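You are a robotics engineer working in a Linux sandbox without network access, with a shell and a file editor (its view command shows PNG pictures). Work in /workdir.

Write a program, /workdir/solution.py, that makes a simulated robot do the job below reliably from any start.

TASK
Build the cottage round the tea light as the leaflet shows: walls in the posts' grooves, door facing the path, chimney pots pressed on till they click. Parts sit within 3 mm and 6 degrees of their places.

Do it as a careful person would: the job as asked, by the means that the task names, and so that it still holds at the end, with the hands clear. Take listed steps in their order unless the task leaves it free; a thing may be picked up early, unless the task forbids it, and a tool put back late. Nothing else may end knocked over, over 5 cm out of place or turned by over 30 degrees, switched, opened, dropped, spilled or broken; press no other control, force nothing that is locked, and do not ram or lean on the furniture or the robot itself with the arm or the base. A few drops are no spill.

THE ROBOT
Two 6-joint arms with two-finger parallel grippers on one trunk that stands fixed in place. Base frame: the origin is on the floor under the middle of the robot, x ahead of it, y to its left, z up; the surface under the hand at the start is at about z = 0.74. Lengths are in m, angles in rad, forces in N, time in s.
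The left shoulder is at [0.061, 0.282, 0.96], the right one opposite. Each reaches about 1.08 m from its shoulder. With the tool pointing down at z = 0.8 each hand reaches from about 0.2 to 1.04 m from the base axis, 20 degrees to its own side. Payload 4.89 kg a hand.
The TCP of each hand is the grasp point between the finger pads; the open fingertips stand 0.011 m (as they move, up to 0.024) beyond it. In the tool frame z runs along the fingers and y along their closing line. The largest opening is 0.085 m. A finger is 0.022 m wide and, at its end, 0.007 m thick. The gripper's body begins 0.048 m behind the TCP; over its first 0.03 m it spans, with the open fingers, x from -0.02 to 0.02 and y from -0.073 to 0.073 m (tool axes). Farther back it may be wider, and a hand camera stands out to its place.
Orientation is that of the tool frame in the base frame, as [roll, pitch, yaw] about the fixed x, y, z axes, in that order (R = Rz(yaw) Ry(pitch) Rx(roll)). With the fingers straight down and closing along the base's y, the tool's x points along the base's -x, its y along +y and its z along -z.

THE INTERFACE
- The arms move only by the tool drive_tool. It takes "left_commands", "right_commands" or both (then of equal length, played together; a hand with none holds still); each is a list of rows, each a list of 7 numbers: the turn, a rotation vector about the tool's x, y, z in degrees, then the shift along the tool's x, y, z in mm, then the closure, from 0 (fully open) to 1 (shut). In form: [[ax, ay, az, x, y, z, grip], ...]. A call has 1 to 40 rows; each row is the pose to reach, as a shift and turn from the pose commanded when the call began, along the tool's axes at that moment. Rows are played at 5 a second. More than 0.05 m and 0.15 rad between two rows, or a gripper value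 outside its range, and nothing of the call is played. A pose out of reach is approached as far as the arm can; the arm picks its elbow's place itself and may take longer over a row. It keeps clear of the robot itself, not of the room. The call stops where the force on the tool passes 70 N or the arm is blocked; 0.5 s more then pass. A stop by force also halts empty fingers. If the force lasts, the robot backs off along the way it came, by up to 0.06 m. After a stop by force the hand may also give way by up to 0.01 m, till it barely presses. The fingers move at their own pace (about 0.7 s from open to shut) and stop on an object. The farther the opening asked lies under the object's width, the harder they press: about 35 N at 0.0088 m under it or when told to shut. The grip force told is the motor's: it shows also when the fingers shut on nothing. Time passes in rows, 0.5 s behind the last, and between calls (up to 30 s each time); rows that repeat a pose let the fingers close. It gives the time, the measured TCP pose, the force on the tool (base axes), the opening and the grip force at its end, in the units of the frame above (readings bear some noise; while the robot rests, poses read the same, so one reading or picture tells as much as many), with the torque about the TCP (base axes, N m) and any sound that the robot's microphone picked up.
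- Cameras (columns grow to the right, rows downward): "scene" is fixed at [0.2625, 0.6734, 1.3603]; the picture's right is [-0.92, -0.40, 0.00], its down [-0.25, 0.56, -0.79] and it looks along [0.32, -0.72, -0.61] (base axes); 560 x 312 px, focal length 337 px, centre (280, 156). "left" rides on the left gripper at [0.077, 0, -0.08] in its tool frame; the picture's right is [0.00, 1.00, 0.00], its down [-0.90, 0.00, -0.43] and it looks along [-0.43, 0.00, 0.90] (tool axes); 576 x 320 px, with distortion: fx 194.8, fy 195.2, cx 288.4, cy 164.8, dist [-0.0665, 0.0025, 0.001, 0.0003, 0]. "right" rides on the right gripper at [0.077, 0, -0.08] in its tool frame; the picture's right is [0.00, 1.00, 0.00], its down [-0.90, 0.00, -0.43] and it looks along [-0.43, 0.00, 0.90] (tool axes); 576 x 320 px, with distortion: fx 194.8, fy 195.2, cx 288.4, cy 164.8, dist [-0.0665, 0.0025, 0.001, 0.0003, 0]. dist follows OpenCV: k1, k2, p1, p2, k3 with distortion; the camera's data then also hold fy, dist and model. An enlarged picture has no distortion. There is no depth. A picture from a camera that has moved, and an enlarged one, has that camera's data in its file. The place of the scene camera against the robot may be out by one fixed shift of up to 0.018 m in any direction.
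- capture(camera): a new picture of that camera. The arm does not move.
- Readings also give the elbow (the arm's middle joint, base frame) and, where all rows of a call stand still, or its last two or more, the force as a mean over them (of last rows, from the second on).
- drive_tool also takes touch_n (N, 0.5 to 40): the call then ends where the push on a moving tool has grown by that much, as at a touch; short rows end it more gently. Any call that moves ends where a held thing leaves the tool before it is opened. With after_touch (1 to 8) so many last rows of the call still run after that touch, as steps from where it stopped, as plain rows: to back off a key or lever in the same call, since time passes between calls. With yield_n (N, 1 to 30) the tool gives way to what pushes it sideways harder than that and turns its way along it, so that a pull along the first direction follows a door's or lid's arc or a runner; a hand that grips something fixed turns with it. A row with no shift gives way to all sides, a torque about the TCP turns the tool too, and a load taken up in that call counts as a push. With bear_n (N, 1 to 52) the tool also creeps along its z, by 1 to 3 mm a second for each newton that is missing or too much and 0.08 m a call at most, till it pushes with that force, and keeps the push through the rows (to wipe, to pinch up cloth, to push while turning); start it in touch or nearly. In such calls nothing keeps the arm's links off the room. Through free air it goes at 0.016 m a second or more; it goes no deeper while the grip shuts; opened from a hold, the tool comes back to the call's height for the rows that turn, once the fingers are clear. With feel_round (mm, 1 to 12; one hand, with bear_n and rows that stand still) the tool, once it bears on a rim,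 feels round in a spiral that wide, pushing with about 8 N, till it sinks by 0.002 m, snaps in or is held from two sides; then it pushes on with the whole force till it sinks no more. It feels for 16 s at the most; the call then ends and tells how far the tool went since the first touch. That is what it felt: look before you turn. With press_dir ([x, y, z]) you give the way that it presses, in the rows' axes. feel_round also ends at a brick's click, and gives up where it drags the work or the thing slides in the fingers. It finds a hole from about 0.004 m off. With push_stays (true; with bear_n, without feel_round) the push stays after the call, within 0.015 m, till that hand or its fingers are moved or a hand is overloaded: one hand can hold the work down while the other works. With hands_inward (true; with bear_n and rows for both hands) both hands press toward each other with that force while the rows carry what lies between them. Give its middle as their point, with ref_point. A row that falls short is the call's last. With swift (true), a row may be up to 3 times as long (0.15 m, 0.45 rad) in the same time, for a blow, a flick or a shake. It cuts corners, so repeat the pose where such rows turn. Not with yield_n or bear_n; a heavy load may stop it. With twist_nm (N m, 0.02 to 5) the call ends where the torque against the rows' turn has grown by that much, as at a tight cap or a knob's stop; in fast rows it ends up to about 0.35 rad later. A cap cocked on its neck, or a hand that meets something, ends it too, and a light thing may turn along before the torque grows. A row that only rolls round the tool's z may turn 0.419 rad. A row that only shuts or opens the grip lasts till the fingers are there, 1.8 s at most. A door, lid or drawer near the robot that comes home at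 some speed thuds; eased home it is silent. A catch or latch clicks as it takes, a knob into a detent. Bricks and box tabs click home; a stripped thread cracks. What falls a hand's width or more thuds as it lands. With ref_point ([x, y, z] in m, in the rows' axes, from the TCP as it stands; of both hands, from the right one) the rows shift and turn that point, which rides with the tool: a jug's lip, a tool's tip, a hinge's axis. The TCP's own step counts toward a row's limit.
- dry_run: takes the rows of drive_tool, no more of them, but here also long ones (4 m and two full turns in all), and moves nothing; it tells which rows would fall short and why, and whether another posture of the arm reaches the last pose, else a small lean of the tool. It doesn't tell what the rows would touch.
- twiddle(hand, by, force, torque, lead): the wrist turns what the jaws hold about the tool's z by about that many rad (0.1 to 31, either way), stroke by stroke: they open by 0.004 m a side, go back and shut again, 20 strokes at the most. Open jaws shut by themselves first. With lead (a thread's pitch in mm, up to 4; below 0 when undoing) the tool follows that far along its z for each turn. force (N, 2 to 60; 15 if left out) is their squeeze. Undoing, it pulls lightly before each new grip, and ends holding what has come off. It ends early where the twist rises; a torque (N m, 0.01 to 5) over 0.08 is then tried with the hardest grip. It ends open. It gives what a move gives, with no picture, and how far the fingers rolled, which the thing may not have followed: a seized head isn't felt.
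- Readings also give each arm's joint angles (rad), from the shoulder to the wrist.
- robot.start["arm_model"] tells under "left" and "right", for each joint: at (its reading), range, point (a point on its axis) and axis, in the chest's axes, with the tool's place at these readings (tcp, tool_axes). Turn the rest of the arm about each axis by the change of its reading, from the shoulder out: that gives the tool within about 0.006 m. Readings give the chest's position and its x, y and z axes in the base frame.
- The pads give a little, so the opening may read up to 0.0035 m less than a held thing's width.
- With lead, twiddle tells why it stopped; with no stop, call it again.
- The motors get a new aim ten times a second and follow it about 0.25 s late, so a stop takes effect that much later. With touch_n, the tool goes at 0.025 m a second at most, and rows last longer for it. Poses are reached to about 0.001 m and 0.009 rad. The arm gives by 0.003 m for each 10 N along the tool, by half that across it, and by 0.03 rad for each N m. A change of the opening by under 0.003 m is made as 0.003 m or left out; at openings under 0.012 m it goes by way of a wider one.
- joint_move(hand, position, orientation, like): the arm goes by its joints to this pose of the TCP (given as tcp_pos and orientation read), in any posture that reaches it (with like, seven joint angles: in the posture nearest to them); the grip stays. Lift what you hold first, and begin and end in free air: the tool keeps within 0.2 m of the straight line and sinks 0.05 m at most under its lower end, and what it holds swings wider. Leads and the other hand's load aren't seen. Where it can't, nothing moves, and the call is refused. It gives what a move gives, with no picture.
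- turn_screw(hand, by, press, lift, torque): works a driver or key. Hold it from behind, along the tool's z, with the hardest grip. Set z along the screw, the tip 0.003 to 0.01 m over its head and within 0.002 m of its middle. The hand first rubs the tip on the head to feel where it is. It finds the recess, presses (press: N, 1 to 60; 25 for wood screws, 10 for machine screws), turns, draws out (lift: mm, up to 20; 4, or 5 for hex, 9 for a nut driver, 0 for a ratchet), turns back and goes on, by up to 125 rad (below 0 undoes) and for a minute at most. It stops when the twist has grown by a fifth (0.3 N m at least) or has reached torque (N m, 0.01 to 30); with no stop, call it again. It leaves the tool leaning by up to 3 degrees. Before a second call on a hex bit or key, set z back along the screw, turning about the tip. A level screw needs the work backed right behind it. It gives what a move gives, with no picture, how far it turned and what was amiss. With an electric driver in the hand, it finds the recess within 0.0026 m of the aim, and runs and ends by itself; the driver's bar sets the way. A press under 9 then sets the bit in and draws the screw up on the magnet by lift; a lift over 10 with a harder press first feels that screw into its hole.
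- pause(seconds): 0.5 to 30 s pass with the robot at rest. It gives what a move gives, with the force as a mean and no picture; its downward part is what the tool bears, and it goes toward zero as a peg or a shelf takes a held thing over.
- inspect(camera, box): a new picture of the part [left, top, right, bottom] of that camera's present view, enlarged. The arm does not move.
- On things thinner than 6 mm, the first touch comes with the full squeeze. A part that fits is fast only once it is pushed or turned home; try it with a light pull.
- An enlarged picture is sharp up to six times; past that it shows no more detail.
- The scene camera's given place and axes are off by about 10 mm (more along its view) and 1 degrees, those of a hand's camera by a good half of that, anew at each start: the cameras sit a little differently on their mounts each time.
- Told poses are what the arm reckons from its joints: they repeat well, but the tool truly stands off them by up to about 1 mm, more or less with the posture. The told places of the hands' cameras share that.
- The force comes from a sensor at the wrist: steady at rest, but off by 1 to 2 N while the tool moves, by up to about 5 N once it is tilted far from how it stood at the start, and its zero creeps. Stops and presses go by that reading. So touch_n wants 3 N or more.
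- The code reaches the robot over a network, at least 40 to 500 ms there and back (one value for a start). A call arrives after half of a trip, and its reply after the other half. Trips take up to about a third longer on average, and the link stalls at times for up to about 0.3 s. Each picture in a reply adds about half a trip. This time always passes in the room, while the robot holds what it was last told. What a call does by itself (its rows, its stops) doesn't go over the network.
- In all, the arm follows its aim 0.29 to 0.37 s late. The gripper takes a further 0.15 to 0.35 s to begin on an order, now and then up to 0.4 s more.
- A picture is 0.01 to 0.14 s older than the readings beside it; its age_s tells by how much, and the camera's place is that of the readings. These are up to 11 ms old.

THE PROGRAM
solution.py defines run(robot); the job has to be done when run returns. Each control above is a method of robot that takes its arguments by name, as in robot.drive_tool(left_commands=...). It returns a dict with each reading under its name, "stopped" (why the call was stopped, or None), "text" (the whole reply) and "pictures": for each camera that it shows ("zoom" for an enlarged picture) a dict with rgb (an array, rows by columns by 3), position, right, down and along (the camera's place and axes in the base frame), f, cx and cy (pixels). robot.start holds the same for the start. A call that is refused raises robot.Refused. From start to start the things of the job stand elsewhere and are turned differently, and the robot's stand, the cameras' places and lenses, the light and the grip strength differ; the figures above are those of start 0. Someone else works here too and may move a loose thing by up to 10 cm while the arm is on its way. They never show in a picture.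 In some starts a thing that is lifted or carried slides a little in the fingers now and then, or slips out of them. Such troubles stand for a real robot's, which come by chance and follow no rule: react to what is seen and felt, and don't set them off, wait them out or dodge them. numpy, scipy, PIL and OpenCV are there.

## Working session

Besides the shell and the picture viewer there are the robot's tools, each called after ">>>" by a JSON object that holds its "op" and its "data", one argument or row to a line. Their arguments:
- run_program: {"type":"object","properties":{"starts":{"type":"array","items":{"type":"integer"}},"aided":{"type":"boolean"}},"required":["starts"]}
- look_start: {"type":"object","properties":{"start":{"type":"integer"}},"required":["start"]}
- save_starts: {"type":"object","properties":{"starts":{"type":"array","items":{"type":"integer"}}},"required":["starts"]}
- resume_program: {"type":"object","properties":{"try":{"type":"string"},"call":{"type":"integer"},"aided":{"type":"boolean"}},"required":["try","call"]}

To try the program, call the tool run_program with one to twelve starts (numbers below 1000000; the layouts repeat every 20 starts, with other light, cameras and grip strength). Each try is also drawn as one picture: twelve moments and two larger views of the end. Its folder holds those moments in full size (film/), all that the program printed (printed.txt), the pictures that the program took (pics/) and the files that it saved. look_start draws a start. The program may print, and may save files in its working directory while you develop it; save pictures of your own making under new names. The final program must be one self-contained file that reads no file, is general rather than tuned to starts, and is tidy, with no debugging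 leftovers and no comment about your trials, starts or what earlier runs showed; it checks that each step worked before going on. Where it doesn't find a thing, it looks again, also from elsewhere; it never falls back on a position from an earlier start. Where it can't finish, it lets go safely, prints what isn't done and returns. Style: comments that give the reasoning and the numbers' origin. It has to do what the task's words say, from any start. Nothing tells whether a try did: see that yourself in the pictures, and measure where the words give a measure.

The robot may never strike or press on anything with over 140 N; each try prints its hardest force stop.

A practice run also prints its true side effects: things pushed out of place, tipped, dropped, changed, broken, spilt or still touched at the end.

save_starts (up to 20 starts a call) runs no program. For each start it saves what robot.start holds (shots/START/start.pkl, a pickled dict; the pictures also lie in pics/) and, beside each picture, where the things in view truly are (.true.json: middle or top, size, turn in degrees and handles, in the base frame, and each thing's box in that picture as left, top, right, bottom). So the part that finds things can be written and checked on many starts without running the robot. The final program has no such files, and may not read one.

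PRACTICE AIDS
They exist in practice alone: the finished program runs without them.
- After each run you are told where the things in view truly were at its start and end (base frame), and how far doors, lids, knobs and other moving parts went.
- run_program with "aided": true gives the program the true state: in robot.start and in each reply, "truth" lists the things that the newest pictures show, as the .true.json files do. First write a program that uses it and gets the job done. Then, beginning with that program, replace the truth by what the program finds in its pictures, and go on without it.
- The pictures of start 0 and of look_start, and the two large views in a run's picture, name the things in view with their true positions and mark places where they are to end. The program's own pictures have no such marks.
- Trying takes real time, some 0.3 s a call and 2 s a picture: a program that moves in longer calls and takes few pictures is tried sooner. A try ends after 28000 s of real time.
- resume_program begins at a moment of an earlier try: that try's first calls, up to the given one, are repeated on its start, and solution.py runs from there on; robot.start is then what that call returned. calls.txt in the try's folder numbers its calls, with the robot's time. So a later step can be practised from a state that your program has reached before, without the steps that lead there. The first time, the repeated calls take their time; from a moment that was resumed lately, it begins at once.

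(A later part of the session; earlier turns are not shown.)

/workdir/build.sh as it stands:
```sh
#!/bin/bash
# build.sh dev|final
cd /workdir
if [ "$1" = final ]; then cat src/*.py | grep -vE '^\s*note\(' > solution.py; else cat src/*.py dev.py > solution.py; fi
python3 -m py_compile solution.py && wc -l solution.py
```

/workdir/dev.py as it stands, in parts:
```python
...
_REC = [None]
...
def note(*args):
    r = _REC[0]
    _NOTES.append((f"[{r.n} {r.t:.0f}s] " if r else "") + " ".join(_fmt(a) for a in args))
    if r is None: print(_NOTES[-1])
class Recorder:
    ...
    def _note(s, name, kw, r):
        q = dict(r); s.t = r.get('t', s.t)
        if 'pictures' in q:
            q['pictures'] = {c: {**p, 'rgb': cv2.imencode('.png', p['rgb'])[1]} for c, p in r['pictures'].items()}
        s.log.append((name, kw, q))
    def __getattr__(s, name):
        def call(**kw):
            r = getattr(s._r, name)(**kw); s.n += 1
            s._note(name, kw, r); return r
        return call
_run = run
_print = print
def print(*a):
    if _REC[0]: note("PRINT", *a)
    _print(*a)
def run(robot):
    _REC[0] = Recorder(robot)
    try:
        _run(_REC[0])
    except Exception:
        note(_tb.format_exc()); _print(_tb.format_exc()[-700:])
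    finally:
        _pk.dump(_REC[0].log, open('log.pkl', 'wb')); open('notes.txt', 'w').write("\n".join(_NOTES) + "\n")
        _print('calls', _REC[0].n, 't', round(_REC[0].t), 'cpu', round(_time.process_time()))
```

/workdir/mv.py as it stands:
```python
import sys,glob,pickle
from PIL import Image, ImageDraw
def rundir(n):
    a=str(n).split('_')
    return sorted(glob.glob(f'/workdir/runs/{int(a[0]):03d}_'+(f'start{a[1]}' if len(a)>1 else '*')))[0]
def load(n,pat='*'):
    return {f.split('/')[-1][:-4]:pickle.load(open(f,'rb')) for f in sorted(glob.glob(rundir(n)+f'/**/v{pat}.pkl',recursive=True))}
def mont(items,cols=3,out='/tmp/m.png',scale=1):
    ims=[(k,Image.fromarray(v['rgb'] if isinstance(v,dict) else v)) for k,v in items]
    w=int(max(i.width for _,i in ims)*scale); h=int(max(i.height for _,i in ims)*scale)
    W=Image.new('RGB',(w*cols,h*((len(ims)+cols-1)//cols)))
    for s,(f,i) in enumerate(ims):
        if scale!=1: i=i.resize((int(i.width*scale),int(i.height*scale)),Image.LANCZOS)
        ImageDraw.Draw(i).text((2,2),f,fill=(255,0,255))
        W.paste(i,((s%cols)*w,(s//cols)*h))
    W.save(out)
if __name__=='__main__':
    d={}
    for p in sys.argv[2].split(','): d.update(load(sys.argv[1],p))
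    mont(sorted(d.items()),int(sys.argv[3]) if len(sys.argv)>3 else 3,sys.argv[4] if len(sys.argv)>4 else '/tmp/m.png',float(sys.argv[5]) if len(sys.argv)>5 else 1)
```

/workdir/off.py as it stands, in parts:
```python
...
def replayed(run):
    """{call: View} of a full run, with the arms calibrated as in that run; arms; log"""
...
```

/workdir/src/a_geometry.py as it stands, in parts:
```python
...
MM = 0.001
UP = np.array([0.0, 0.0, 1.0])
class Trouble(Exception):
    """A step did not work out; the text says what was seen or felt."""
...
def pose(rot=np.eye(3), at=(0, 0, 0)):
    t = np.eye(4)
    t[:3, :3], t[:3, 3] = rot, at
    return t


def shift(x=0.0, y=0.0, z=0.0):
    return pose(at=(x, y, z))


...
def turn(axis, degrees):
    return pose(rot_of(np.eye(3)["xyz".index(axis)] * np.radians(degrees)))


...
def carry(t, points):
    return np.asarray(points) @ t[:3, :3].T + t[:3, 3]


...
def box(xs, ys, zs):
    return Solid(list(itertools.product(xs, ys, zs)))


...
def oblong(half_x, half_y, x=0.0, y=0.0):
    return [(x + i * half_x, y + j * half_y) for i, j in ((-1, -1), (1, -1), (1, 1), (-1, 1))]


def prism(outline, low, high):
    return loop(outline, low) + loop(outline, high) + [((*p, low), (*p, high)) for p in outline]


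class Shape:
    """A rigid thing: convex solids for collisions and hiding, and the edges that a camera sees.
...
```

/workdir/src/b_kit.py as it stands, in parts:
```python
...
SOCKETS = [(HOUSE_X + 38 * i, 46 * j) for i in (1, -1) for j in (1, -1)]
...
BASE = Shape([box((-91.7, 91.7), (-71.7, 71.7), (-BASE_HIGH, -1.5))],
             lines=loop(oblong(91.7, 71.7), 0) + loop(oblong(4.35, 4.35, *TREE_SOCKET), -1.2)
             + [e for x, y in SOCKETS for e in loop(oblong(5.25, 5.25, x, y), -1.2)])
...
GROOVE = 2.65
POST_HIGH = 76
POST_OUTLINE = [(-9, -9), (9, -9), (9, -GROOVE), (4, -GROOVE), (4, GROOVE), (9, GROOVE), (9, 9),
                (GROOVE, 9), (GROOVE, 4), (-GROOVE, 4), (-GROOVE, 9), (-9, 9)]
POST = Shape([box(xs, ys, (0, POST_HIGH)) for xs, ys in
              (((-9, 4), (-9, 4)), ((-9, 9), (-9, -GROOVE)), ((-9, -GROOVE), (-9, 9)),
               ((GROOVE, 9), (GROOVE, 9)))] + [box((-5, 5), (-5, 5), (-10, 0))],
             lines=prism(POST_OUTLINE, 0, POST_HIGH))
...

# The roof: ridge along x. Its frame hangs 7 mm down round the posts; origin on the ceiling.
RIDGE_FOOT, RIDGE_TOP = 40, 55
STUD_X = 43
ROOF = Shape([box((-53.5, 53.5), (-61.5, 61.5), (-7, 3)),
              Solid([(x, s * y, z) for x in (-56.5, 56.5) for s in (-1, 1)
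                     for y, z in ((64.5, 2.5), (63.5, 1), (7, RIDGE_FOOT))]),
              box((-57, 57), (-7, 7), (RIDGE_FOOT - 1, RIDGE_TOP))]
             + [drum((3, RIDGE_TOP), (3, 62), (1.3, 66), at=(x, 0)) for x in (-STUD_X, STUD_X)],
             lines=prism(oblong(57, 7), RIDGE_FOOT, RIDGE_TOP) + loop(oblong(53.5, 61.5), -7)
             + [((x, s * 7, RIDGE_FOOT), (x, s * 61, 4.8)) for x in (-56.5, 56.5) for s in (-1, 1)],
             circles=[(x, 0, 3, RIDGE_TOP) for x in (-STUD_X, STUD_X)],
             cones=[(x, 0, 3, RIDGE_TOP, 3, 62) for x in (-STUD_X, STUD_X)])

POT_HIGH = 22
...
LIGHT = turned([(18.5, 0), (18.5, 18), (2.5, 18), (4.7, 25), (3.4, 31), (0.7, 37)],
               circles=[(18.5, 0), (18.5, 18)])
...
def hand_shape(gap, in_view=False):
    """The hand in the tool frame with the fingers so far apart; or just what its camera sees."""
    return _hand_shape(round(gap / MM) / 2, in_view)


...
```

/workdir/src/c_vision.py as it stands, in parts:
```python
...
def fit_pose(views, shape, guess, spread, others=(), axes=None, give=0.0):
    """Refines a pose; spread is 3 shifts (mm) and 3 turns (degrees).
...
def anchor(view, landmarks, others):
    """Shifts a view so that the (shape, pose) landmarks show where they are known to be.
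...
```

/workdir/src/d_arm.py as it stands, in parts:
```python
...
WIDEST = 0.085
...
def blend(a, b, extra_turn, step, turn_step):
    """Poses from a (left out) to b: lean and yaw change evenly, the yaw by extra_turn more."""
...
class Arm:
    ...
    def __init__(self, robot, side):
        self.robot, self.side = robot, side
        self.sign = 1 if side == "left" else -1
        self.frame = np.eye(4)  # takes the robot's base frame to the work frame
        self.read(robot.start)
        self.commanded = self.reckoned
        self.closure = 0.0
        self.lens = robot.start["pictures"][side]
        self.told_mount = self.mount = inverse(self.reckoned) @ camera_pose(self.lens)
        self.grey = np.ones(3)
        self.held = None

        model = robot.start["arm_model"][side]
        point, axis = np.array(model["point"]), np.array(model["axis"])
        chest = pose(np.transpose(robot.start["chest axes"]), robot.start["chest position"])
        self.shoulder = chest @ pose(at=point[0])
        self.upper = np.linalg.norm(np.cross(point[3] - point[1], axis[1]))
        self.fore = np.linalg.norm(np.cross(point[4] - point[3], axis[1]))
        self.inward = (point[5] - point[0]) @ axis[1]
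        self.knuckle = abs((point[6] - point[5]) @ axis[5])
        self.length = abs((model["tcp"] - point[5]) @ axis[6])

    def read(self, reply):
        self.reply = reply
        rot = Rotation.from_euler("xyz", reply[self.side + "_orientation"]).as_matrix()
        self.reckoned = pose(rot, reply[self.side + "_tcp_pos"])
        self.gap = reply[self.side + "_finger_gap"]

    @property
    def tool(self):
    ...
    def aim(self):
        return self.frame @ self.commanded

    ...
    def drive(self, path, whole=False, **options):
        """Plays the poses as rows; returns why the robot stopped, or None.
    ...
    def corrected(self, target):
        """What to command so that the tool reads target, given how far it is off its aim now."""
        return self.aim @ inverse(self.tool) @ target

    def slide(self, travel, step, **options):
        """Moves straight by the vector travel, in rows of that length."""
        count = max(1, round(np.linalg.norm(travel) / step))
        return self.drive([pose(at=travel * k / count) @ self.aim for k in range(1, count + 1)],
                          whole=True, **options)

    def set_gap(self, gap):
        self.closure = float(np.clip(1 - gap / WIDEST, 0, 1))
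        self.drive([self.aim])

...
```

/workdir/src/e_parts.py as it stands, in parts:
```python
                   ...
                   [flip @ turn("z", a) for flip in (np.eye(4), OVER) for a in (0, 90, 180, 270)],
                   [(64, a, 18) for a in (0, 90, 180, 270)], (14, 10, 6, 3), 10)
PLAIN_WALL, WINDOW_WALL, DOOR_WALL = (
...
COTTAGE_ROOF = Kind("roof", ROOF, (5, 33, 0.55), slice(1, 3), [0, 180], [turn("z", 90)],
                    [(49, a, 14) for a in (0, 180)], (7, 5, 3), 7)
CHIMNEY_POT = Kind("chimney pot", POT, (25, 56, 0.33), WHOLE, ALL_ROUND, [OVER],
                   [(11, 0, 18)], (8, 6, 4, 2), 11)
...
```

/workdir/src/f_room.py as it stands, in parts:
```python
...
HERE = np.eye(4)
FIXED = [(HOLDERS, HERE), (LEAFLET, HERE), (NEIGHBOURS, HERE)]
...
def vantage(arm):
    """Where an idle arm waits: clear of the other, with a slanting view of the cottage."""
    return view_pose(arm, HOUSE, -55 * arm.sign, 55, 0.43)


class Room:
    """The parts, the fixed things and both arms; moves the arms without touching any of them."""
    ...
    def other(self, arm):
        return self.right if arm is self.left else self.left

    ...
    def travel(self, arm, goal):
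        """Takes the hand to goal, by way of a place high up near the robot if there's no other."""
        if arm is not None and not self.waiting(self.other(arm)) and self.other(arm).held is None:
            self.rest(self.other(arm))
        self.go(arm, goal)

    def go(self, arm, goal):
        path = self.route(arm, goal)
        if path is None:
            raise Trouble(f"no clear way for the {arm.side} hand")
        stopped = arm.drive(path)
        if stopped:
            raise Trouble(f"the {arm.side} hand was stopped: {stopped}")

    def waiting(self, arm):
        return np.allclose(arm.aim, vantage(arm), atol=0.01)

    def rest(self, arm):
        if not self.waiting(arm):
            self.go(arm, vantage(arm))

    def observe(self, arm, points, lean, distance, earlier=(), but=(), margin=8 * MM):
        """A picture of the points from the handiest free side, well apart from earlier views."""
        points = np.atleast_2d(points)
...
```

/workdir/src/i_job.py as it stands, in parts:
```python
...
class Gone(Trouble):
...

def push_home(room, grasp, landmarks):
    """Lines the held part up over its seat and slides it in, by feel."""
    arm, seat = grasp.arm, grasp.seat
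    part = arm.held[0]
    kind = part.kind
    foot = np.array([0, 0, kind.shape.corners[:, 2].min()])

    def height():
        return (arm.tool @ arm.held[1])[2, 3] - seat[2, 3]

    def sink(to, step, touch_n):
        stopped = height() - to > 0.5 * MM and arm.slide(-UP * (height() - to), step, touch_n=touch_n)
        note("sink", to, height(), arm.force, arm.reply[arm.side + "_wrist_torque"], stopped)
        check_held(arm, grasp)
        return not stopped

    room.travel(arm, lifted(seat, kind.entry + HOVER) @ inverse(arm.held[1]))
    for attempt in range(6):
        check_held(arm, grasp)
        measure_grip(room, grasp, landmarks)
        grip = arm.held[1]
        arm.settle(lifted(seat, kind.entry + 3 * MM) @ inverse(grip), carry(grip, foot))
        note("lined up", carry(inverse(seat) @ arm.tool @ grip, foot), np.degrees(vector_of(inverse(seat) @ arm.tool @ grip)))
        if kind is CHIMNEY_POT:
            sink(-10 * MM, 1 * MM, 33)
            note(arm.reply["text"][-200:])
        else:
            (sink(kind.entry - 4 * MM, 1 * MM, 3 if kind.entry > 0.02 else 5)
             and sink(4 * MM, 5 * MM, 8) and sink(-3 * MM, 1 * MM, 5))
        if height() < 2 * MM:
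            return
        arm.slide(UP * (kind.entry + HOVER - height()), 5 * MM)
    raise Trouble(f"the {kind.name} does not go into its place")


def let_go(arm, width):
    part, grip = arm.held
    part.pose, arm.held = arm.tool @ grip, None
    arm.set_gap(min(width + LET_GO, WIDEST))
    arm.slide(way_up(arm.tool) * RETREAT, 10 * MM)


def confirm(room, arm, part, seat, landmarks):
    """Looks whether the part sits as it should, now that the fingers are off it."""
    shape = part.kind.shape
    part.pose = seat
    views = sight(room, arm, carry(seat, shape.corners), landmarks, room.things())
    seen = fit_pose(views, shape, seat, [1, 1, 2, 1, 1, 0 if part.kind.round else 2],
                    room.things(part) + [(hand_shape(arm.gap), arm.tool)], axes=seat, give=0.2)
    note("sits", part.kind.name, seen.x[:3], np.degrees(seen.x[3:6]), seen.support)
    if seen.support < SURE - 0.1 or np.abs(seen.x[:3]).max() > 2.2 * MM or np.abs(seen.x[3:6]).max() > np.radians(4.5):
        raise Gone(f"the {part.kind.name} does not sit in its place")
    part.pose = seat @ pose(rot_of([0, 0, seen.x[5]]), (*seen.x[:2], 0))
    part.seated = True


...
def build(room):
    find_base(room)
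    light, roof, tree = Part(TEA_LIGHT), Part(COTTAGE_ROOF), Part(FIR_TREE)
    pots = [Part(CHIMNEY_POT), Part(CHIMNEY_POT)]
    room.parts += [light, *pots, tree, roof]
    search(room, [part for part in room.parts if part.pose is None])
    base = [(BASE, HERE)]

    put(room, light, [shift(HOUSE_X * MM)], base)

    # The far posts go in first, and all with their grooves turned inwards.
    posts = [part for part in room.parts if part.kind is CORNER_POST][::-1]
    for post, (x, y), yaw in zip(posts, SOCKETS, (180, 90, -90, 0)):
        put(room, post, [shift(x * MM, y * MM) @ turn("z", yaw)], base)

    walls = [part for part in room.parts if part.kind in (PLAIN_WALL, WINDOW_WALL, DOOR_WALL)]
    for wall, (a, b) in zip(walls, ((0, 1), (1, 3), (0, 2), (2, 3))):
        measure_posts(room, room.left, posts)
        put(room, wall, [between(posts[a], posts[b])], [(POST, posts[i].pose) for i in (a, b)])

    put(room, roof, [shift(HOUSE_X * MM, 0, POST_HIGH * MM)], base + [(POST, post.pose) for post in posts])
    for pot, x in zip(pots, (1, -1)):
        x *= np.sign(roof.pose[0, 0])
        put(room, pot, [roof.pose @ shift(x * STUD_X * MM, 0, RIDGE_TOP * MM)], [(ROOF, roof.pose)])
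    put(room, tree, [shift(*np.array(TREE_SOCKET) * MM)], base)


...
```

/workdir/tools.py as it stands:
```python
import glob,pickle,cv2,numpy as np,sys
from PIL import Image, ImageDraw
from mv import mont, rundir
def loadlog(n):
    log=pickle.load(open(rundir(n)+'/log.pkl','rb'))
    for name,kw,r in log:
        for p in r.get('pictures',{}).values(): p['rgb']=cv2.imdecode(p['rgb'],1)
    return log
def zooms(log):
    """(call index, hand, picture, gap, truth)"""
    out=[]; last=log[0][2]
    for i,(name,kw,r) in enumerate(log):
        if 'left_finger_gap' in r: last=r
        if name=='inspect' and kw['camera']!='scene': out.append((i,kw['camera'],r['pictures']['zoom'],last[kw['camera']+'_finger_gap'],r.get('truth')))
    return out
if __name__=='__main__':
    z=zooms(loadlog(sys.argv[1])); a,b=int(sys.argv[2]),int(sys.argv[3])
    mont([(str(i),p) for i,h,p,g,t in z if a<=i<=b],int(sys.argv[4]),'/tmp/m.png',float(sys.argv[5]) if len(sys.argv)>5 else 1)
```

View /tmp/m.png

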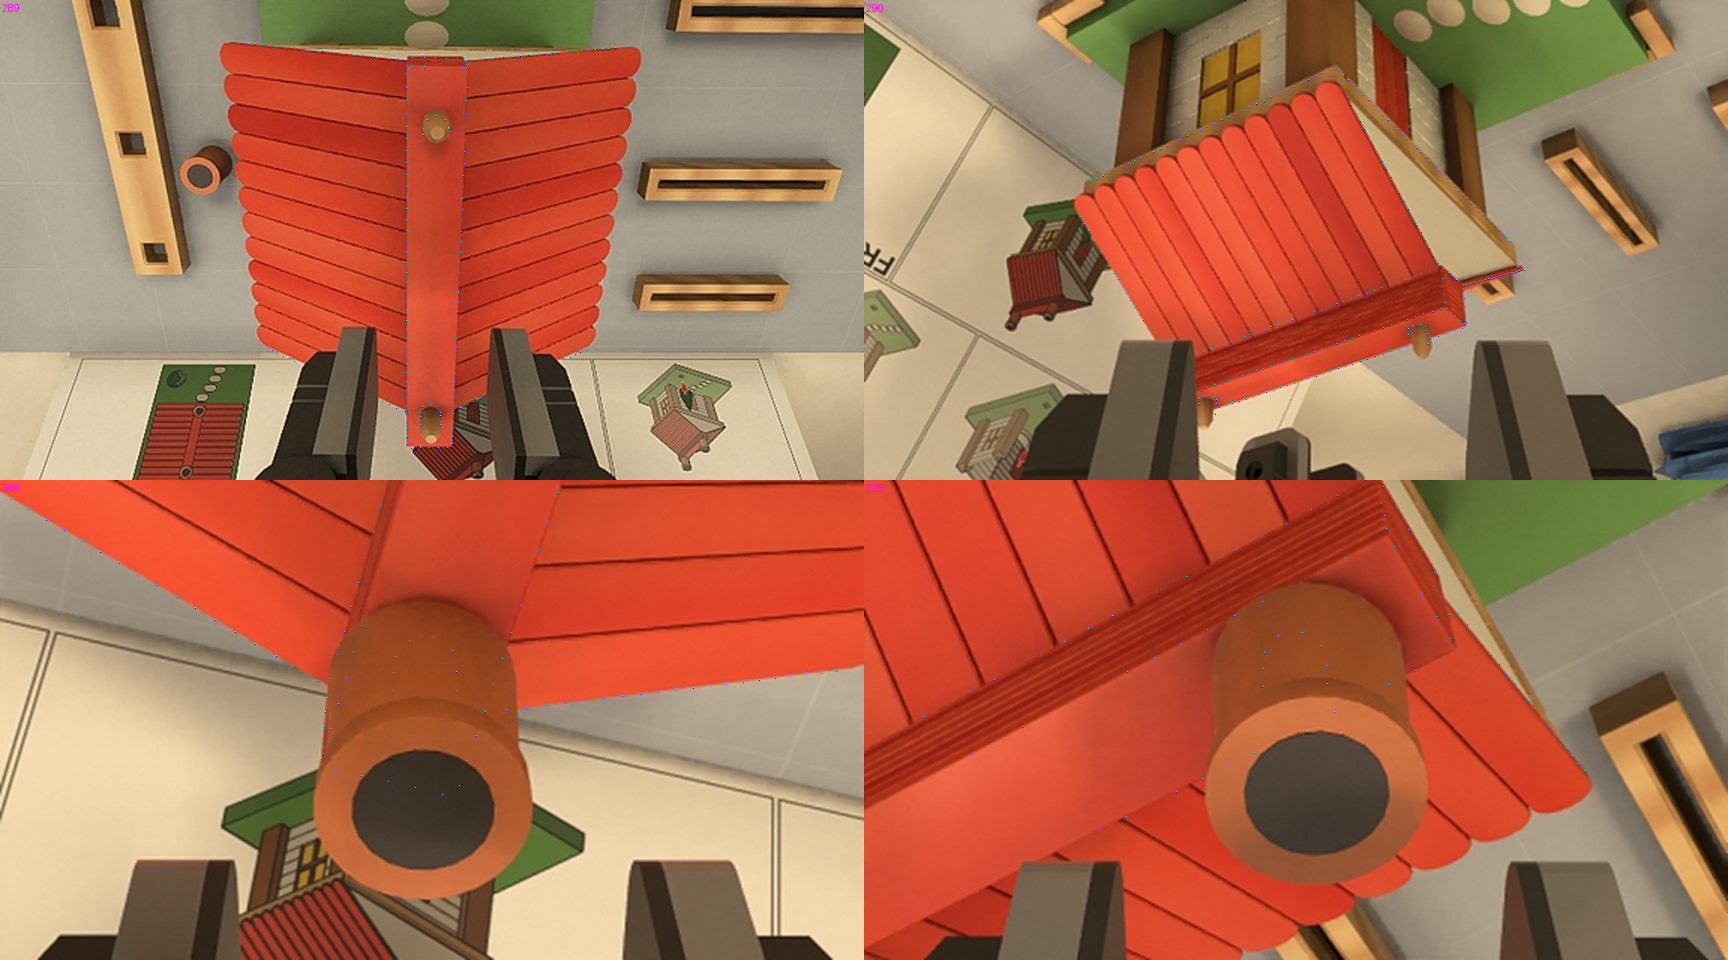

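```bash
cd /workdir && cat > t5.py <<'E'
from off import *
views,arms,log=replayed('10_0')
def post(h):
    return Shape([box(xs, ys, (0, h)) for xs, ys in
              (((-9, 4), (-9, 4)), ((-9, 9), (-9, -GROOVE)), ((-9, -GROOVE), (-9, 9)),
               ((GROOVE, 9), (GROOVE, 9)))] + [box((-5, 5), (-5, 5), (-10, 0))],
             lines=prism(POST_OUTLINE, 0, h))
seats=[shift(x*MM,y*MM)@turn('z',a) for (x,y),a in zip(SOCKETS,(180,90,-90,0))]
light=(LIGHT,shift(0.026))
for k,pair in enumerate([(118,119),(138,139),(156,157),(177,178)]):
    vs=[views[i] for i in pair]
    oth=FIXED+[light]+[(POST,s) for s in seats[:k+1]]
    for v in vs: anchor(v,[(BASE,HERE)],oth)
    for h in (74,74.5,75,75.5,76,76.5):
        f=fit_pose(vs,post(h),seats[k],[0.6,0.6,0,0.3,0.3,2],oth[:-1],axes=seats[k],give=0.1)
        print(k,h,np.round(f.x[:3]*1000,2),np.round(np.degrees(f.x[3:6]),2),round(f.support,3))
E
python3 t5.py; grep -E "post" runs/010_start0/notes.txt | head -30 | cut -c1-150
```

```text
0 74 [ 0.1  -0.12  0.  ] [-0.1   0.01  0.43] 0.765
0 74.5 [-0.12 -0.13  0.  ] [-0.13 -0.11  0.34] 0.849
0 75 [ 0.01 -0.12  0.  ] [-0.11  0.03  0.33] 0.86
0 75.5 [ 0.2  -0.11  0.  ] [-0.11  0.13  0.34] 0.853
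0 76 [ 0.38 -0.11  0.  ] [-0.1   0.22  0.36] 0.833
0 76.5 [ 0.2  -0.12  0.  ] [-0.11  0.05  0.43] 0.789
1 74 [ 0.41 -0.    0.  ] [-0.14 -0.01  0.13] 0.713
1 74.5 [ 0.42 -0.18  0.  ] [ 0.06 -0.03  0.03] 0.787
1 75 [ 0.4  -0.07  0.  ] [-0.09 -0.02 -0.01] 0.798
1 75.5 [0.39 0.1  0.  ] [-0.2  -0.01 -0.02] 0.784
1 76 [0.38 0.24 0.  ] [-0.31  0.    0.03] 0.763
1 76.5 [0.41 0.36 0.  ] [-0.4   0.02  0.28] 0.733
2 74 [0.03 0.82 0.  ] [-0.06  0.05 -0.48] 0.672
2 74.5 [-0.02  1.05  0.  ] [-0.23  0.07 -0.33] 0.798
2 75 [-0.01  0.95  0.  ] [-0.08  0.06 -0.3 ] 0.81
2 75.5 [0.02 0.84 0.  ] [ 0.05  0.04 -0.36] 0.792
2 76 [0.05 0.76 0.  ] [ 0.19  0.02 -0.46] 0.763
2 76.5 [0.1  0.73 0.  ] [ 0.34 -0.02 -0.59] 0.719
3 74 [-0.35  0.71  0.  ] [-0.33 -0.18  0.31] 0.777
3 74.5 [-0.32  0.59  0.  ] [-0.19 -0.2   0.21] 0.784
3 75 [-0.28  0.37  0.  ] [-0.08 -0.2   0.14] 0.815
3 75.5 [-0.3   0.34  0.  ] [ 0.12 -0.17  0.15] 0.824
3 76 [-0.31  0.36  0.  ] [ 0.29 -0.15  0.16] 0.802
3 76.5 [-0.35  0.67  0.  ] [-0.02 -0.15  0.3 ] 0.772
[27 48s] post <[-90.3, -139.6, -4.0] yaw -90.1 tilt 0.0> [4, -14, 5, 24] 0.83
[27 48s] post <[-31.9, -139.7, -4.0] yaw 0.4 tilt 0.0> [52, 9, -36, 6] 0.89
[29 50s] post <[25.7, -139.9, -3.9] yaw -179.8 tilt 0.0> [-13, 7, 23, 5] 0.78
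[29 50s] post <[84.1, -140.0, -4.0] yaw -89.7 tilt 0.0> [30, -14, 26, 70] 0.90
[98 153s] grasp post right 0.68 40.0m [0.0, 0.0, 90.28] [0.0, 0.0, -0.0]m
[101 160s] last look post [-0.51, 0.67, -0.46, -1.06, -2.92, 3.03]m 0.75
[119 184s] sits post [-0.03, -0.12, -0.97]m [-0.11, 0.08, 0.33] 0.87
[119 184s] grasp post right 0.66 40.0m [0.0, 0.0, 90.21] [0.0, 0.0, -0.0]m
[122 190s] last look post [0.11, 0.55, -0.38, -0.8, -4.82, -9.03]m 0.84
[139 213s] sits post [0.41, -0.29, -1.08]m [-0.2, -0.02, -0.0] 0.81
[139 213s] grasp post right 0.67 40.0m [0.0, 0.0, 90.42] [0.0, 0.0, 0.0]
[142 219s] last look post [-0.67, 0.22, -0.45, -2.51, -4.0, -8.76]m 0.90
[157 240s] sits post [-0.01, 1.26, -1.07]m [0.08, 0.05, -0.37] 0.87
[157 240s] grasp post right 0.60 40.0m [0.0, 0.0, -0.14] [0.0, 0.0, 90.0]
[160 244s] last look post [0.72, -0.72, -0.27, -0.21, -0.15, -0.56]m 0.91
[178 268s] sits post [-0.3, 0.44, -0.68]m [0.1, -0.17, 0.16] 0.84
[181 274s] post <[64.1, 46.5, 0.0] yaw 179.5 tilt 0.0> 0.85
[181 274s] post <[64.0, -45.5, 0.0] yaw 90.3 tilt 0.0> 0.87
[181 274s] post <[-11.4, 46.6, 0.0] yaw -90.0 tilt 0.0> 0.83
[181 274s] post <[-11.8, -45.7, 0.0] yaw -0.8 tilt 0.0> 0.84
[205 309s] post <[64.1, 46.4, 0.0] yaw -180.0 tilt 0.0> 0.77
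[205 309s] post <[64.1, -45.6, 0.0] yaw 89.9 tilt 0.0> 0.92
[205 309s] post <[-11.5, 46.7, 0.0] yaw -90.6 tilt 0.0> 0.82
[205 309s] post <[-11.9, -45.8, 0.0] yaw -0.8 tilt 0.0> 0.85
[226 341s] post <[64.1, 46.4, 0.0] yaw 178.8 tilt 0.0> 0.92
[226 341s] post <[64.5, -45.9, 0.0] yaw 90.9 tilt 0.0> 0.73
[226 341s] post <[-11.5, 46.6, 0.0] yaw -89.8 tilt 0.0> 0.88
[226 341s] post <[-11.9, -45.9, 0.0] yaw -0.8 tilt 0.0> 0.83
[250 378s] post <[64.1, 46.4, 0.0] yaw 180.0 tilt 0.0> 0.73
[250 378s] post <[64.6, -45.9, 0.0] yaw 90.4 tilt 0.0> 0.61
```

```bash
cd /workdir && python3 - <<'E'
import re
def sub(f,a,b,n=1):
    s=open(f).read(); assert a in s,(f,a); open(f,'w').write(s.replace(a,b) if n==0 else s.replace(a,b,n))
k='src/b_kit.py'
sub(k,'POST_HIGH = 76','POST_HIGH = 75')
sub(k,'box((-5, 5), (-5, 5), (-10, 0))','box((-5, 5), (-5, 5), (-11, 0))')
sub(k,'hangs 7 mm down','hangs 5 mm down')
sub(k,'RIDGE_FOOT, RIDGE_TOP = 40, 55','RIDGE_FOOT, RIDGE_TOP = 42, 57')
sub(k,'(-61.5, 61.5), (-7, 3))','(-61.5, 61.5), (-5, 5))')
sub(k,'((64.5, 2.5), (63.5, 1), (7, RIDGE_FOOT))','((64.5, 4.5), (63.5, 3), (7, RIDGE_FOOT))')
sub(k,'(3, 62), (1.3, 66)','(3, 64), (1.3, 68)')
sub(k,'oblong(53.5, 61.5), -7)','oblong(53.5, 61.5), -5)')
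sub(k,'(x, s * 61, 4.8)','(x, s * 61, 6.8)')
sub(k,'RIDGE_TOP, 3, 62)','RIDGE_TOP, 3, 64)')
e='src/e_parts.py'
sub(e,'(14, 10, 6, 3), 10)','(14, 10, 6, 3), 11)')
sub(e,'[(49, a, 14) for a in (0, 180)], (7, 5, 3), 7)','[(51, a, 14) for a in (0, 180)], (7, 5, 3), 6)')
d='src/d_arm.py'
sub(d,'''        self.gap = reply[self.side + "_finger_gap"]
''','''        self.gap = reply[self.side + "_finger_gap"]
        self.clicks += "snap" in str(reply.get("heard"))
''')
sub(d,'''        self.read(robot.start)
''','''        self.clicks = 0  # how many it has heard
        self.read(robot.start)
''')
r='src/f_room.py'
sub(r,'''        if arm is not None and not self.waiting(self.other(arm)) and self.other(arm).held is None:
            self.rest(self.other(arm))
''','''        self.rest(self.other(arm))
''')
sub(r,'''            self.go(arm, vantage(arm))
''','''            self.go(arm, vantage(arm))
            if arm.closure > 0:
                arm.set_gap(WIDEST)  # else the fingers stand in the camera's way
''')
j='src/i_job.py'
sub(j,'''        if kind is CHIMNEY_POT:
            sink(-10 * MM, 1 * MM, 33)
            note(arm.reply["text"][-200:])
        else:
            (sink(kind.entry - 4 * MM, 1 * MM, 3 if kind.entry > 0.02 else 5)
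             and sink(4 * MM, 5 * MM, 8) and sink(-3 * MM, 1 * MM, 5))
        if height() < 2 * MM:
''','''        (sink(kind.entry - 4 * MM, 1 * MM, 3 if kind.entry > 0.02 else 5)
         and sink(4 * MM, 5 * MM, 8) and sink(-3 * MM, 1 * MM, 5))
        if height() < (4 if kind is CHIMNEY_POT else 2) * MM:
''')
sub(j,'''def confirm(''','''def press_on(room, arm, seat):
    """Presses a pot that stands on its stud home with the shut fingertips, till it clicks."""
    top, clicks = carry(seat, (0, 0, POT_HIGH * MM)), arm.clicks
    rot = arm.aim[:3, :3]
    tips = hand_shape(0.0).corners @ rot.T
    lowest = tips[tips[:, 2] < tips[:, 2].min() + 1 * MM].mean(0)
    arm.set_gap(0.0)
    over = pose(rot, top + UP * 10 * MM - lowest)
    arm.drive(blend(arm.aim, arm.corrected(over), 0, 10 * MM, 3))
    for force in (32, 40):
        arm.slide(-UP * 12 * MM, 2 * MM, touch_n=5)
        note("on pot", carry(arm.tool, rot.T @ lowest) - top, arm.force)
        for _ in range(6):
            if arm.clicks > clicks or arm.force[2] > force or arm.slide(-UP * 4 * MM, 1 * MM):
                break
            note("press", carry(arm.tool, rot.T @ lowest) - top, arm.force, arm.reply.get("heard"))
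        arm.slide(UP * (over[2, 3] - arm.aim[2, 3]), 5 * MM)
        if arm.clicks > clicks:
            break
    arm.slide(UP * 25 * MM, 10 * MM)
    arm.set_gap(WIDEST / 2)
    if arm.clicks == clicks:
        raise Trouble("the chimney pot does not click")


def confirm(''')
sub(j,'''            push_home(room, grasp, landmarks)
            let_go(grasp.arm, grasp.width)
''','''            clicks = grasp.arm.clicks
            push_home(room, grasp, landmarks)
            let_go(grasp.arm, grasp.width)
            if part.kind is CHIMNEY_POT and grasp.arm.clicks == clicks:
                press_on(room, grasp.arm, grasp.seat)
''')
sub(j,'room.parts += [light, *pots, tree, roof]','room.parts += [roof, light, *pots, tree]')
sub('dev.py',"        _pk.dump(_REC[0].log","        _pk.dump({a.side: dict(mount=a.mount, frame=a.frame, grey=a.grey) for a in _ROOM[0].arms}, open('cal.pkl', 'wb'))\n        _pk.dump(_REC[0].log")
sub('dev.py',"_run = run\n","_run = run\n_ROOM = []\n_init = Room.__init__\ndef _init2(self, robot):\n    _init(self, robot); _ROOM[:] = [self]\nRoom.__init__ = _init2\n")
sub('dev.py',"            s._note(name, kw, r); return r","            s._note(name, kw, r)\n            if r.get('heard'): note('HEARD', r['heard'])\n            return r")
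E
./build.sh dev
```

```text
1747 solution.py
```

>>> {"op": "run_program", "data": {
  "starts": [0,1,2,3,4,5],
  "aided": true
}}

```text
start 0: the program ran to its end; ended at 509 s after 339 calls; force stops 0; side effects: none; picture: runs/011_start0/film.png
truly, at the start (base frame, m): battery tea light middle [0.729, -0.184, 0.769], turned -36.0 degrees; grooved corner post middle [0.53, -0.13, 0.796], turned -90.0 degrees; grooved corner post middle [0.588, -0.13, 0.796], turned 0.0 degrees; grooved corner post middle [0.646, -0.13, 0.796], turned -180.0 degrees; grooved corner post middle [0.704, -0.13, 0.796], turned -90.0 degrees; plain wall middle [0.665, 0.168, 0.788], turned -90.0 degrees; window wall middle [0.51, 0.168, 0.788], turned -90.0 degrees; window wall middle [0.73, 0.168, 0.788], turned -90.0 degrees; door wall middle [0.585, 0.168, 0.788], turned -90.0 degrees; cottage roof middle [0.511, 0.309, 0.787], turned 50.0 degrees; fir tree middle [0.466, -0.346, 0.786], turned 101.0 degrees; chimney pot middle [0.531, -0.209, 0.762], turned 57.0 degrees; chimney pot middle [0.658, -0.096, 0.762], turned 163.0 degrees; folded blue t-shirt middle [0.58, 0.55, 0.771], turned -89.0 degrees; cottage base middle [0.62, 0.01, 0.761], turned -90.0 degrees; cottage project board middle [0.62, 0.01, 0.751], turned -90.0 degrees
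truly, at the end (base frame, m): battery tea light middle [0.646, 0.01, 0.784], turned -6.0 degrees; grooved corner post middle [0.608, -0.036, 0.799], turned 0.0 degrees; grooved corner post middle [0.608, 0.056, 0.799], turned -90.0 degrees; grooved corner post middle [0.684, -0.036, 0.799], turned 90.0 degrees; grooved corner post middle [0.684, 0.056, 0.799], turned -180.0 degrees; plain wall middle [0.684, 0.01, 0.803], turned -90.0 degrees; window wall middle [0.646, -0.037, 0.803], turned 0.0 degrees; window wall middle [0.646, 0.055, 0.803], turned -1.0 degrees; door wall middle [0.607, 0.01, 0.803], turned -90.0 degrees; cottage roof middle [0.646, 0.01, 0.871], turned 90.0 degrees; fir tree middle [0.466, -0.346, 0.786], turned 101.0 degrees; chimney pot middle [0.69, 0.01, 0.909], turned 58.0 degrees; chimney pot middle [0.565, -0.178, 0.76], turned -70.0 degrees; cottage base middle [0.62, 0.01, 0.761], turned -90.0 degrees; cottage project board middle [0.62, 0.01, 0.751], turned -90.0 degrees; folded blue t-shirt middle [0.58, 0.55, 0.771], turned -89.0 degrees
Not finished: the chimney pot can't be made out in the hand.
calls 339 t 509 cpu 27

start 1: the program ran to its end; ended at 230 s after 146 calls; force stops 0; side effects: none; picture: runs/011_start1/film.png
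truly, at the start (base frame, m): battery tea light middle [0.681, -0.325, 0.769], turned -40.0 degrees; grooved corner post middle [0.53, -0.23, 0.796], turned -90.0 degrees; grooved corner post middle [0.588, -0.23, 0.796], turned 0.0 degrees; grooved corner post middle [0.646, -0.23, 0.796], turned -180.0 degrees; grooved corner post middle [0.704, -0.23, 0.796], turned -90.0 degrees; plain wall middle [0.665, 0.068, 0.788], turned -90.0 degrees; window wall middle [0.51, 0.068, 0.788], turned -90.0 degrees; window wall middle [0.73, 0.068, 0.788], turned -90.0 degrees; door wall middle [0.585, 0.068, 0.788], turned -90.0 degrees; cottage roof middle [0.511, 0.216, 0.787], turned -41.0 degrees; fir tree middle [0.485, -0.362, 0.786], turned 168.0 degrees; chimney pot middle [0.418, -0.227, 0.751], turned 42.0 degrees; chimney pot middle [0.513, -0.303, 0.762], turned -157.0 degrees; cottage base middle [0.62, -0.09, 0.761], turned -90.0 degrees; cottage project board middle [0.62, -0.09, 0.751], turned -90.0 degrees; folded blue t-shirt middle [0.58, 0.45, 0.771], turned -89.0 degrees
truly, at the end (base frame, m): battery tea light middle [0.645, -0.088, 0.784], turned -41.0 degrees; grooved corner post middle [0.53, -0.23, 0.796], turned -90.0 degrees; grooved corner post middle [0.588, -0.23, 0.796], turned 0.0 degrees; grooved corner post middle [0.646, -0.23, 0.796], turned 180.0 degrees; grooved corner post middle [0.427, -0.344, 0.749], turned 168.0 degrees; plain wall middle [0.665, 0.068, 0.788], turned -90.0 degrees; window wall middle [0.51, 0.068, 0.788], turned -90.0 degrees; window wall middle [0.73, 0.068, 0.788], turned -90.0 degrees; door wall middle [0.585, 0.068, 0.788], turned -90.0 degrees; cottage roof middle [0.511, 0.216, 0.787], turned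 -41.0 degrees; fir tree middle [0.529, -0.405, 0.762], turned -114.0 degrees; chimney pot middle [0.418, -0.227, 0.751], turned 42.0 degrees; chimney pot middle [0.513, -0.303, 0.762], turned -157.0 degrees; cottage base middle [0.62, -0.089, 0.761], turned -90.0 degrees; cottage project board middle [0.62, -0.09, 0.751], turned -90.0 degrees; folded blue t-shirt middle [0.58, 0.45, 0.771], turned -89.0 degrees
Not finished: the post does not go into its place.
calls 146 t 230 cpu 16

start 2: the program ran to its end; ended at 344 s after 234 calls; force stops 0; side effects: none; picture: runs/011_start2/film.png
truly, at the start (base frame, m): battery tea light middle [0.485, -0.434, 0.764], turned 20.0 degrees; grooved corner post middle [0.53, -0.18, 0.796], turned -90.0 degrees; grooved corner post middle [0.588, -0.18, 0.796], turned 0.0 degrees; grooved corner post middle [0.646, -0.18, 0.796], turned -180.0 degrees; grooved corner post middle [0.704, -0.18, 0.796], turned -90.0 degrees; plain wall middle [0.665, 0.118, 0.788], turned -90.0 degrees; window wall middle [0.51, 0.118, 0.788], turned -90.0 degrees; window wall middle [0.73, 0.118, 0.788], turned -90.0 degrees; door wall middle [0.585, 0.118, 0.788], turned -90.0 degrees; cottage roof middle [0.579, 0.27, 0.787], turned -81.0 degrees; fir tree middle [0.624, -0.402, 0.786], turned 89.0 degrees; chimney pot middle [0.693, -0.233, 0.762], turned -152.0 degrees; chimney pot middle [0.597, -0.228, 0.762], turned 81.0 degrees; blue plug middle [0.556, -0.579, 0.747], turned -1.0 degrees; red plug middle [0.496, -0.569, 0.747], turned -1.0 degrees; cottage base middle [0.62, -0.04, 0.761], turned -90.0 degrees
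truly, at the end (base frame, m): battery tea light middle [0.645, -0.039, 0.784], turned 83.0 degrees; grooved corner post middle [0.309, -0.24, 0.749], turned -18.0 degrees; grooved corner post middle [0.608, 0.007, 0.799], turned -91.0 degrees; grooved corner post middle [0.684, -0.086, 0.799], turned 89.0 degrees; grooved corner post middle [0.684, 0.007, 0.799], turned 180.0 degrees; plain wall middle [0.665, 0.118, 0.788], turned -90.0 degrees; window wall middle [0.51, 0.118, 0.788], turned -90.0 degrees; window wall middle [0.73, 0.118, 0.788], turned -90.0 degrees; door wall middle [0.585, 0.118, 0.788], turned -90.0 degrees; cottage roof middle [0.579, 0.27, 0.787], turned -80.0 degrees; fir tree middle [0.624, -0.402, 0.786], turned 89.0 degrees; chimney pot middle [0.693, -0.233, 0.762], turned -152.0 degrees; chimney pot middle [0.597, -0.228, 0.762], turned 81.0 degrees; cottage base middle [0.62, -0.04, 0.761], turned -90.0 degrees; cottage project board middle [0.62, -0.04, 0.751], turned -90.0 degrees; red plug middle [0.496, -0.569, 0.747], turned -1.0 degrees
Not finished: the post does not go into its place.
calls 234 t 344 cpu 17

start 3: the program ran to its end; ended at 297 s after 184 calls; force stops 0; side effects: none; picture: runs/011_start3/film.png
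truly, at the start (base frame, m): battery tea light middle [0.521, -0.199, 0.769], turned 17.0 degrees; grooved corner post middle [0.53, -0.13, 0.796], turned -90.0 degrees; grooved corner post middle [0.588, -0.13, 0.796], turned 0.0 degrees; grooved corner post middle [0.646, -0.13, 0.796], turned -180.0 degrees; grooved corner post middle [0.704, -0.13, 0.796], turned -90.0 degrees; plain wall middle [0.665, 0.168, 0.788], turned -90.0 degrees; window wall middle [0.51, 0.168, 0.788], turned -90.0 degrees; window wall middle [0.73, 0.168, 0.788], turned -90.0 degrees; door wall middle [0.585, 0.168, 0.788], turned -90.0 degrees; cottage roof middle [0.484, 0.302, 0.787], turned 21.0 degrees; fir tree middle [0.496, -0.358, 0.786], turned -60.0 degrees; chimney pot middle [0.663, -0.232, 0.762], turned -171.0 degrees; chimney pot middle [0.437, -0.253, 0.751], turned -174.0 degrees; folded blue t-shirt middle [0.58, 0.55, 0.771], turned -89.0 degrees; folded blue t-shirt middle [0.59, 0.554, 0.75], turned -91.0 degrees; cottage base middle [0.62, 0.01, 0.761], turned -90.0 degrees
truly, at the end (base frame, m): battery tea light middle [0.647, 0.01, 0.784], turned 18.0 degrees; grooved corner post middle [0.53, -0.13, 0.796], turned -90.0 degrees; grooved corner post middle [0.608, 0.056, 0.799], turned -90.0 degrees; grooved corner post middle [0.684, -0.036, 0.799], turned 90.0 degrees; grooved corner post middle [0.684, 0.056, 0.799], turned 180.0 degrees; plain wall middle [0.665, 0.168, 0.788], turned -90.0 degrees; window wall middle [0.51, 0.168, 0.788], turned -90.0 degrees; window wall middle [0.73, 0.168, 0.788], turned -90.0 degrees; door wall middle [0.585, 0.168, 0.788], turned -90.0 degrees; cottage roof middle [0.484, 0.302, 0.787], turned 21.0 degrees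; fir tree middle [0.496, -0.358, 0.786], turned -60.0 degrees; chimney pot middle [0.663, -0.232, 0.762], turned -171.0 degrees; chimney pot middle [0.437, -0.253, 0.751], turned -174.0 degrees; cottage base middle [0.62, 0.01, 0.761], turned -90.0 degrees; cottage project board middle [0.62, 0.01, 0.751], turned -90.0 degrees; red plug middle [0.496, -0.519, 0.747], turned -1.0 degrees
the post does not sit in its place; looking for it again
Not finished: the left camera finds no place to look from.
calls 184 t 297 cpu 16

start 4: the program ran to its end; ended at 145 s after 88 calls; force stops 0; side effects: none; picture: runs/011_start4/film.png
truly, at the start (base frame, m): battery tea light middle [0.769, -0.316, 0.769], turned 109.0 degrees; grooved corner post middle [0.53, -0.18, 0.796], turned -90.0 degrees; grooved corner post middle [0.588, -0.18, 0.796], turned 0.0 degrees; grooved corner post middle [0.646, -0.18, 0.796], turned -180.0 degrees; grooved corner post middle [0.704, -0.18, 0.796], turned -90.0 degrees; plain wall middle [0.665, 0.118, 0.788], turned -90.0 degrees; window wall middle [0.51, 0.118, 0.788], turned -90.0 degrees; window wall middle [0.73, 0.118, 0.788], turned -90.0 degrees; door wall middle [0.585, 0.118, 0.788], turned -90.0 degrees; cottage roof middle [0.694, 0.296, 0.787], turned 78.0 degrees; fir tree middle [0.69, -0.362, 0.786], turned 30.0 degrees; chimney pot middle [0.676, -0.223, 0.762], turned 65.0 degrees; chimney pot middle [0.487, -0.266, 0.762], turned 11.0 degrees; blue plug middle [0.556, -0.579, 0.747], turned -1.0 degrees; cottage base middle [0.62, -0.04, 0.761], turned -90.0 degrees; cottage project board middle [0.62, -0.04, 0.751], turned -90.0 degrees
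truly, at the end (base frame, m): battery tea light middle [0.647, -0.04, 0.784], turned 112.0 degrees; grooved corner post middle [0.53, -0.18, 0.796], turned -90.0 degrees; grooved corner post middle [0.588, -0.18, 0.796], turned 0.0 degrees; grooved corner post middle [0.646, -0.18, 0.796], turned -180.0 degrees; grooved corner post middle [0.699, -0.144, 0.794], turned -108.0 degrees; plain wall middle [0.665, 0.118, 0.788], turned -90.0 degrees; window wall middle [0.51, 0.118, 0.788], turned -90.0 degrees; window wall middle [0.73, 0.118, 0.788], turned -90.0 degrees; door wall middle [0.585, 0.118, 0.788], turned -90.0 degrees; cottage roof middle [0.694, 0.296, 0.787], turned 78.0 degrees; fir tree middle [0.69, -0.362, 0.786], turned 30.0 degrees; chimney pot middle [0.676, -0.223, 0.762], turned 65.0 degrees; chimney pot middle [0.487, -0.266, 0.762], turned 11.0 degrees; cottage base middle [0.62, -0.04, 0.761], turned -90.0 degrees; cottage project board middle [0.62, -0.04, 0.751], turned -90.0 degrees; red plug middle [0.496, -0.569, 0.747], turned -1.0 degrees
Not finished: the right hand was stopped: stopped in row 8 (right hand): the held thing left the tool; the commanded pose is now the measured one.
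calls 88 t 145 cpu 11

start 5: the program ran to its end; ended at 574 s after 376 calls; force stops 0; side effects: none; picture: runs/011_start5/film.png
truly, at the start (base frame, m): battery tea light middle [0.552, -0.152, 0.765], turned -3.0 degrees; grooved corner post middle [0.63, -0.13, 0.796], turned -90.0 degrees; grooved corner post middle [0.688, -0.13, 0.796], turned 0.0 degrees; grooved corner post middle [0.746, -0.13, 0.796], turned -180.0 degrees; grooved corner post middle [0.804, -0.13, 0.796], turned -90.0 degrees; plain wall middle [0.765, 0.168, 0.788], turned -90.0 degrees; window wall middle [0.61, 0.168, 0.788], turned -90.0 degrees; window wall middle [0.83, 0.168, 0.788], turned -90.0 degrees; door wall middle [0.685, 0.168, 0.788], turned -90.0 degrees; cottage roof middle [0.679, 0.314, 0.787], turned -107.0 degrees; fir tree middle [0.788, -0.179, 0.786], turned -82.0 degrees; chimney pot middle [0.733, -0.363, 0.762], turned -163.0 degrees; chimney pot middle [0.648, -0.252, 0.762], turned 33.0 degrees; red plug middle [0.596, -0.519, 0.747], turned -1.0 degrees; cottage base middle [0.72, 0.01, 0.761], turned -90.0 degrees; blue plug middle [0.656, -0.529, 0.747], turned -1.0 degrees
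truly, at the end (base frame, m): battery tea light middle [0.745, 0.011, 0.784], turned 12.0 degrees; grooved corner post middle [0.707, -0.035, 0.799], turned 0.0 degrees; grooved corner post middle [0.707, 0.057, 0.799], turned -90.0 degrees; grooved corner post middle [0.783, -0.035, 0.799], turned 90.0 degrees; grooved corner post middle [0.784, 0.057, 0.799], turned -179.0 degrees; plain wall middle [0.784, 0.01, 0.803], turned -90.0 degrees; window wall middle [0.745, -0.035, 0.803], turned 0.0 degrees; window wall middle [0.746, 0.056, 0.803], turned 0.0 degrees; door wall middle [0.707, 0.011, 0.803], turned -90.0 degrees; cottage roof middle [0.746, 0.012, 0.871], turned -90.0 degrees; fir tree middle [0.651, -0.035, 0.791], turned -89.0 degrees; chimney pot middle [0.702, 0.012, 0.909], turned -148.0 degrees; chimney pot middle [0.79, 0.012, 0.909], turned 32.0 degrees; cottage base middle [0.719, 0.011, 0.761], turned -90.0 degrees; cottage project board middle [0.72, 0.01, 0.751], turned -90.0 degrees; red plug middle [0.596, -0.519, 0.747], turned -1.0 degrees
The cottage is built.
calls 376 t 574 cpu 24
```

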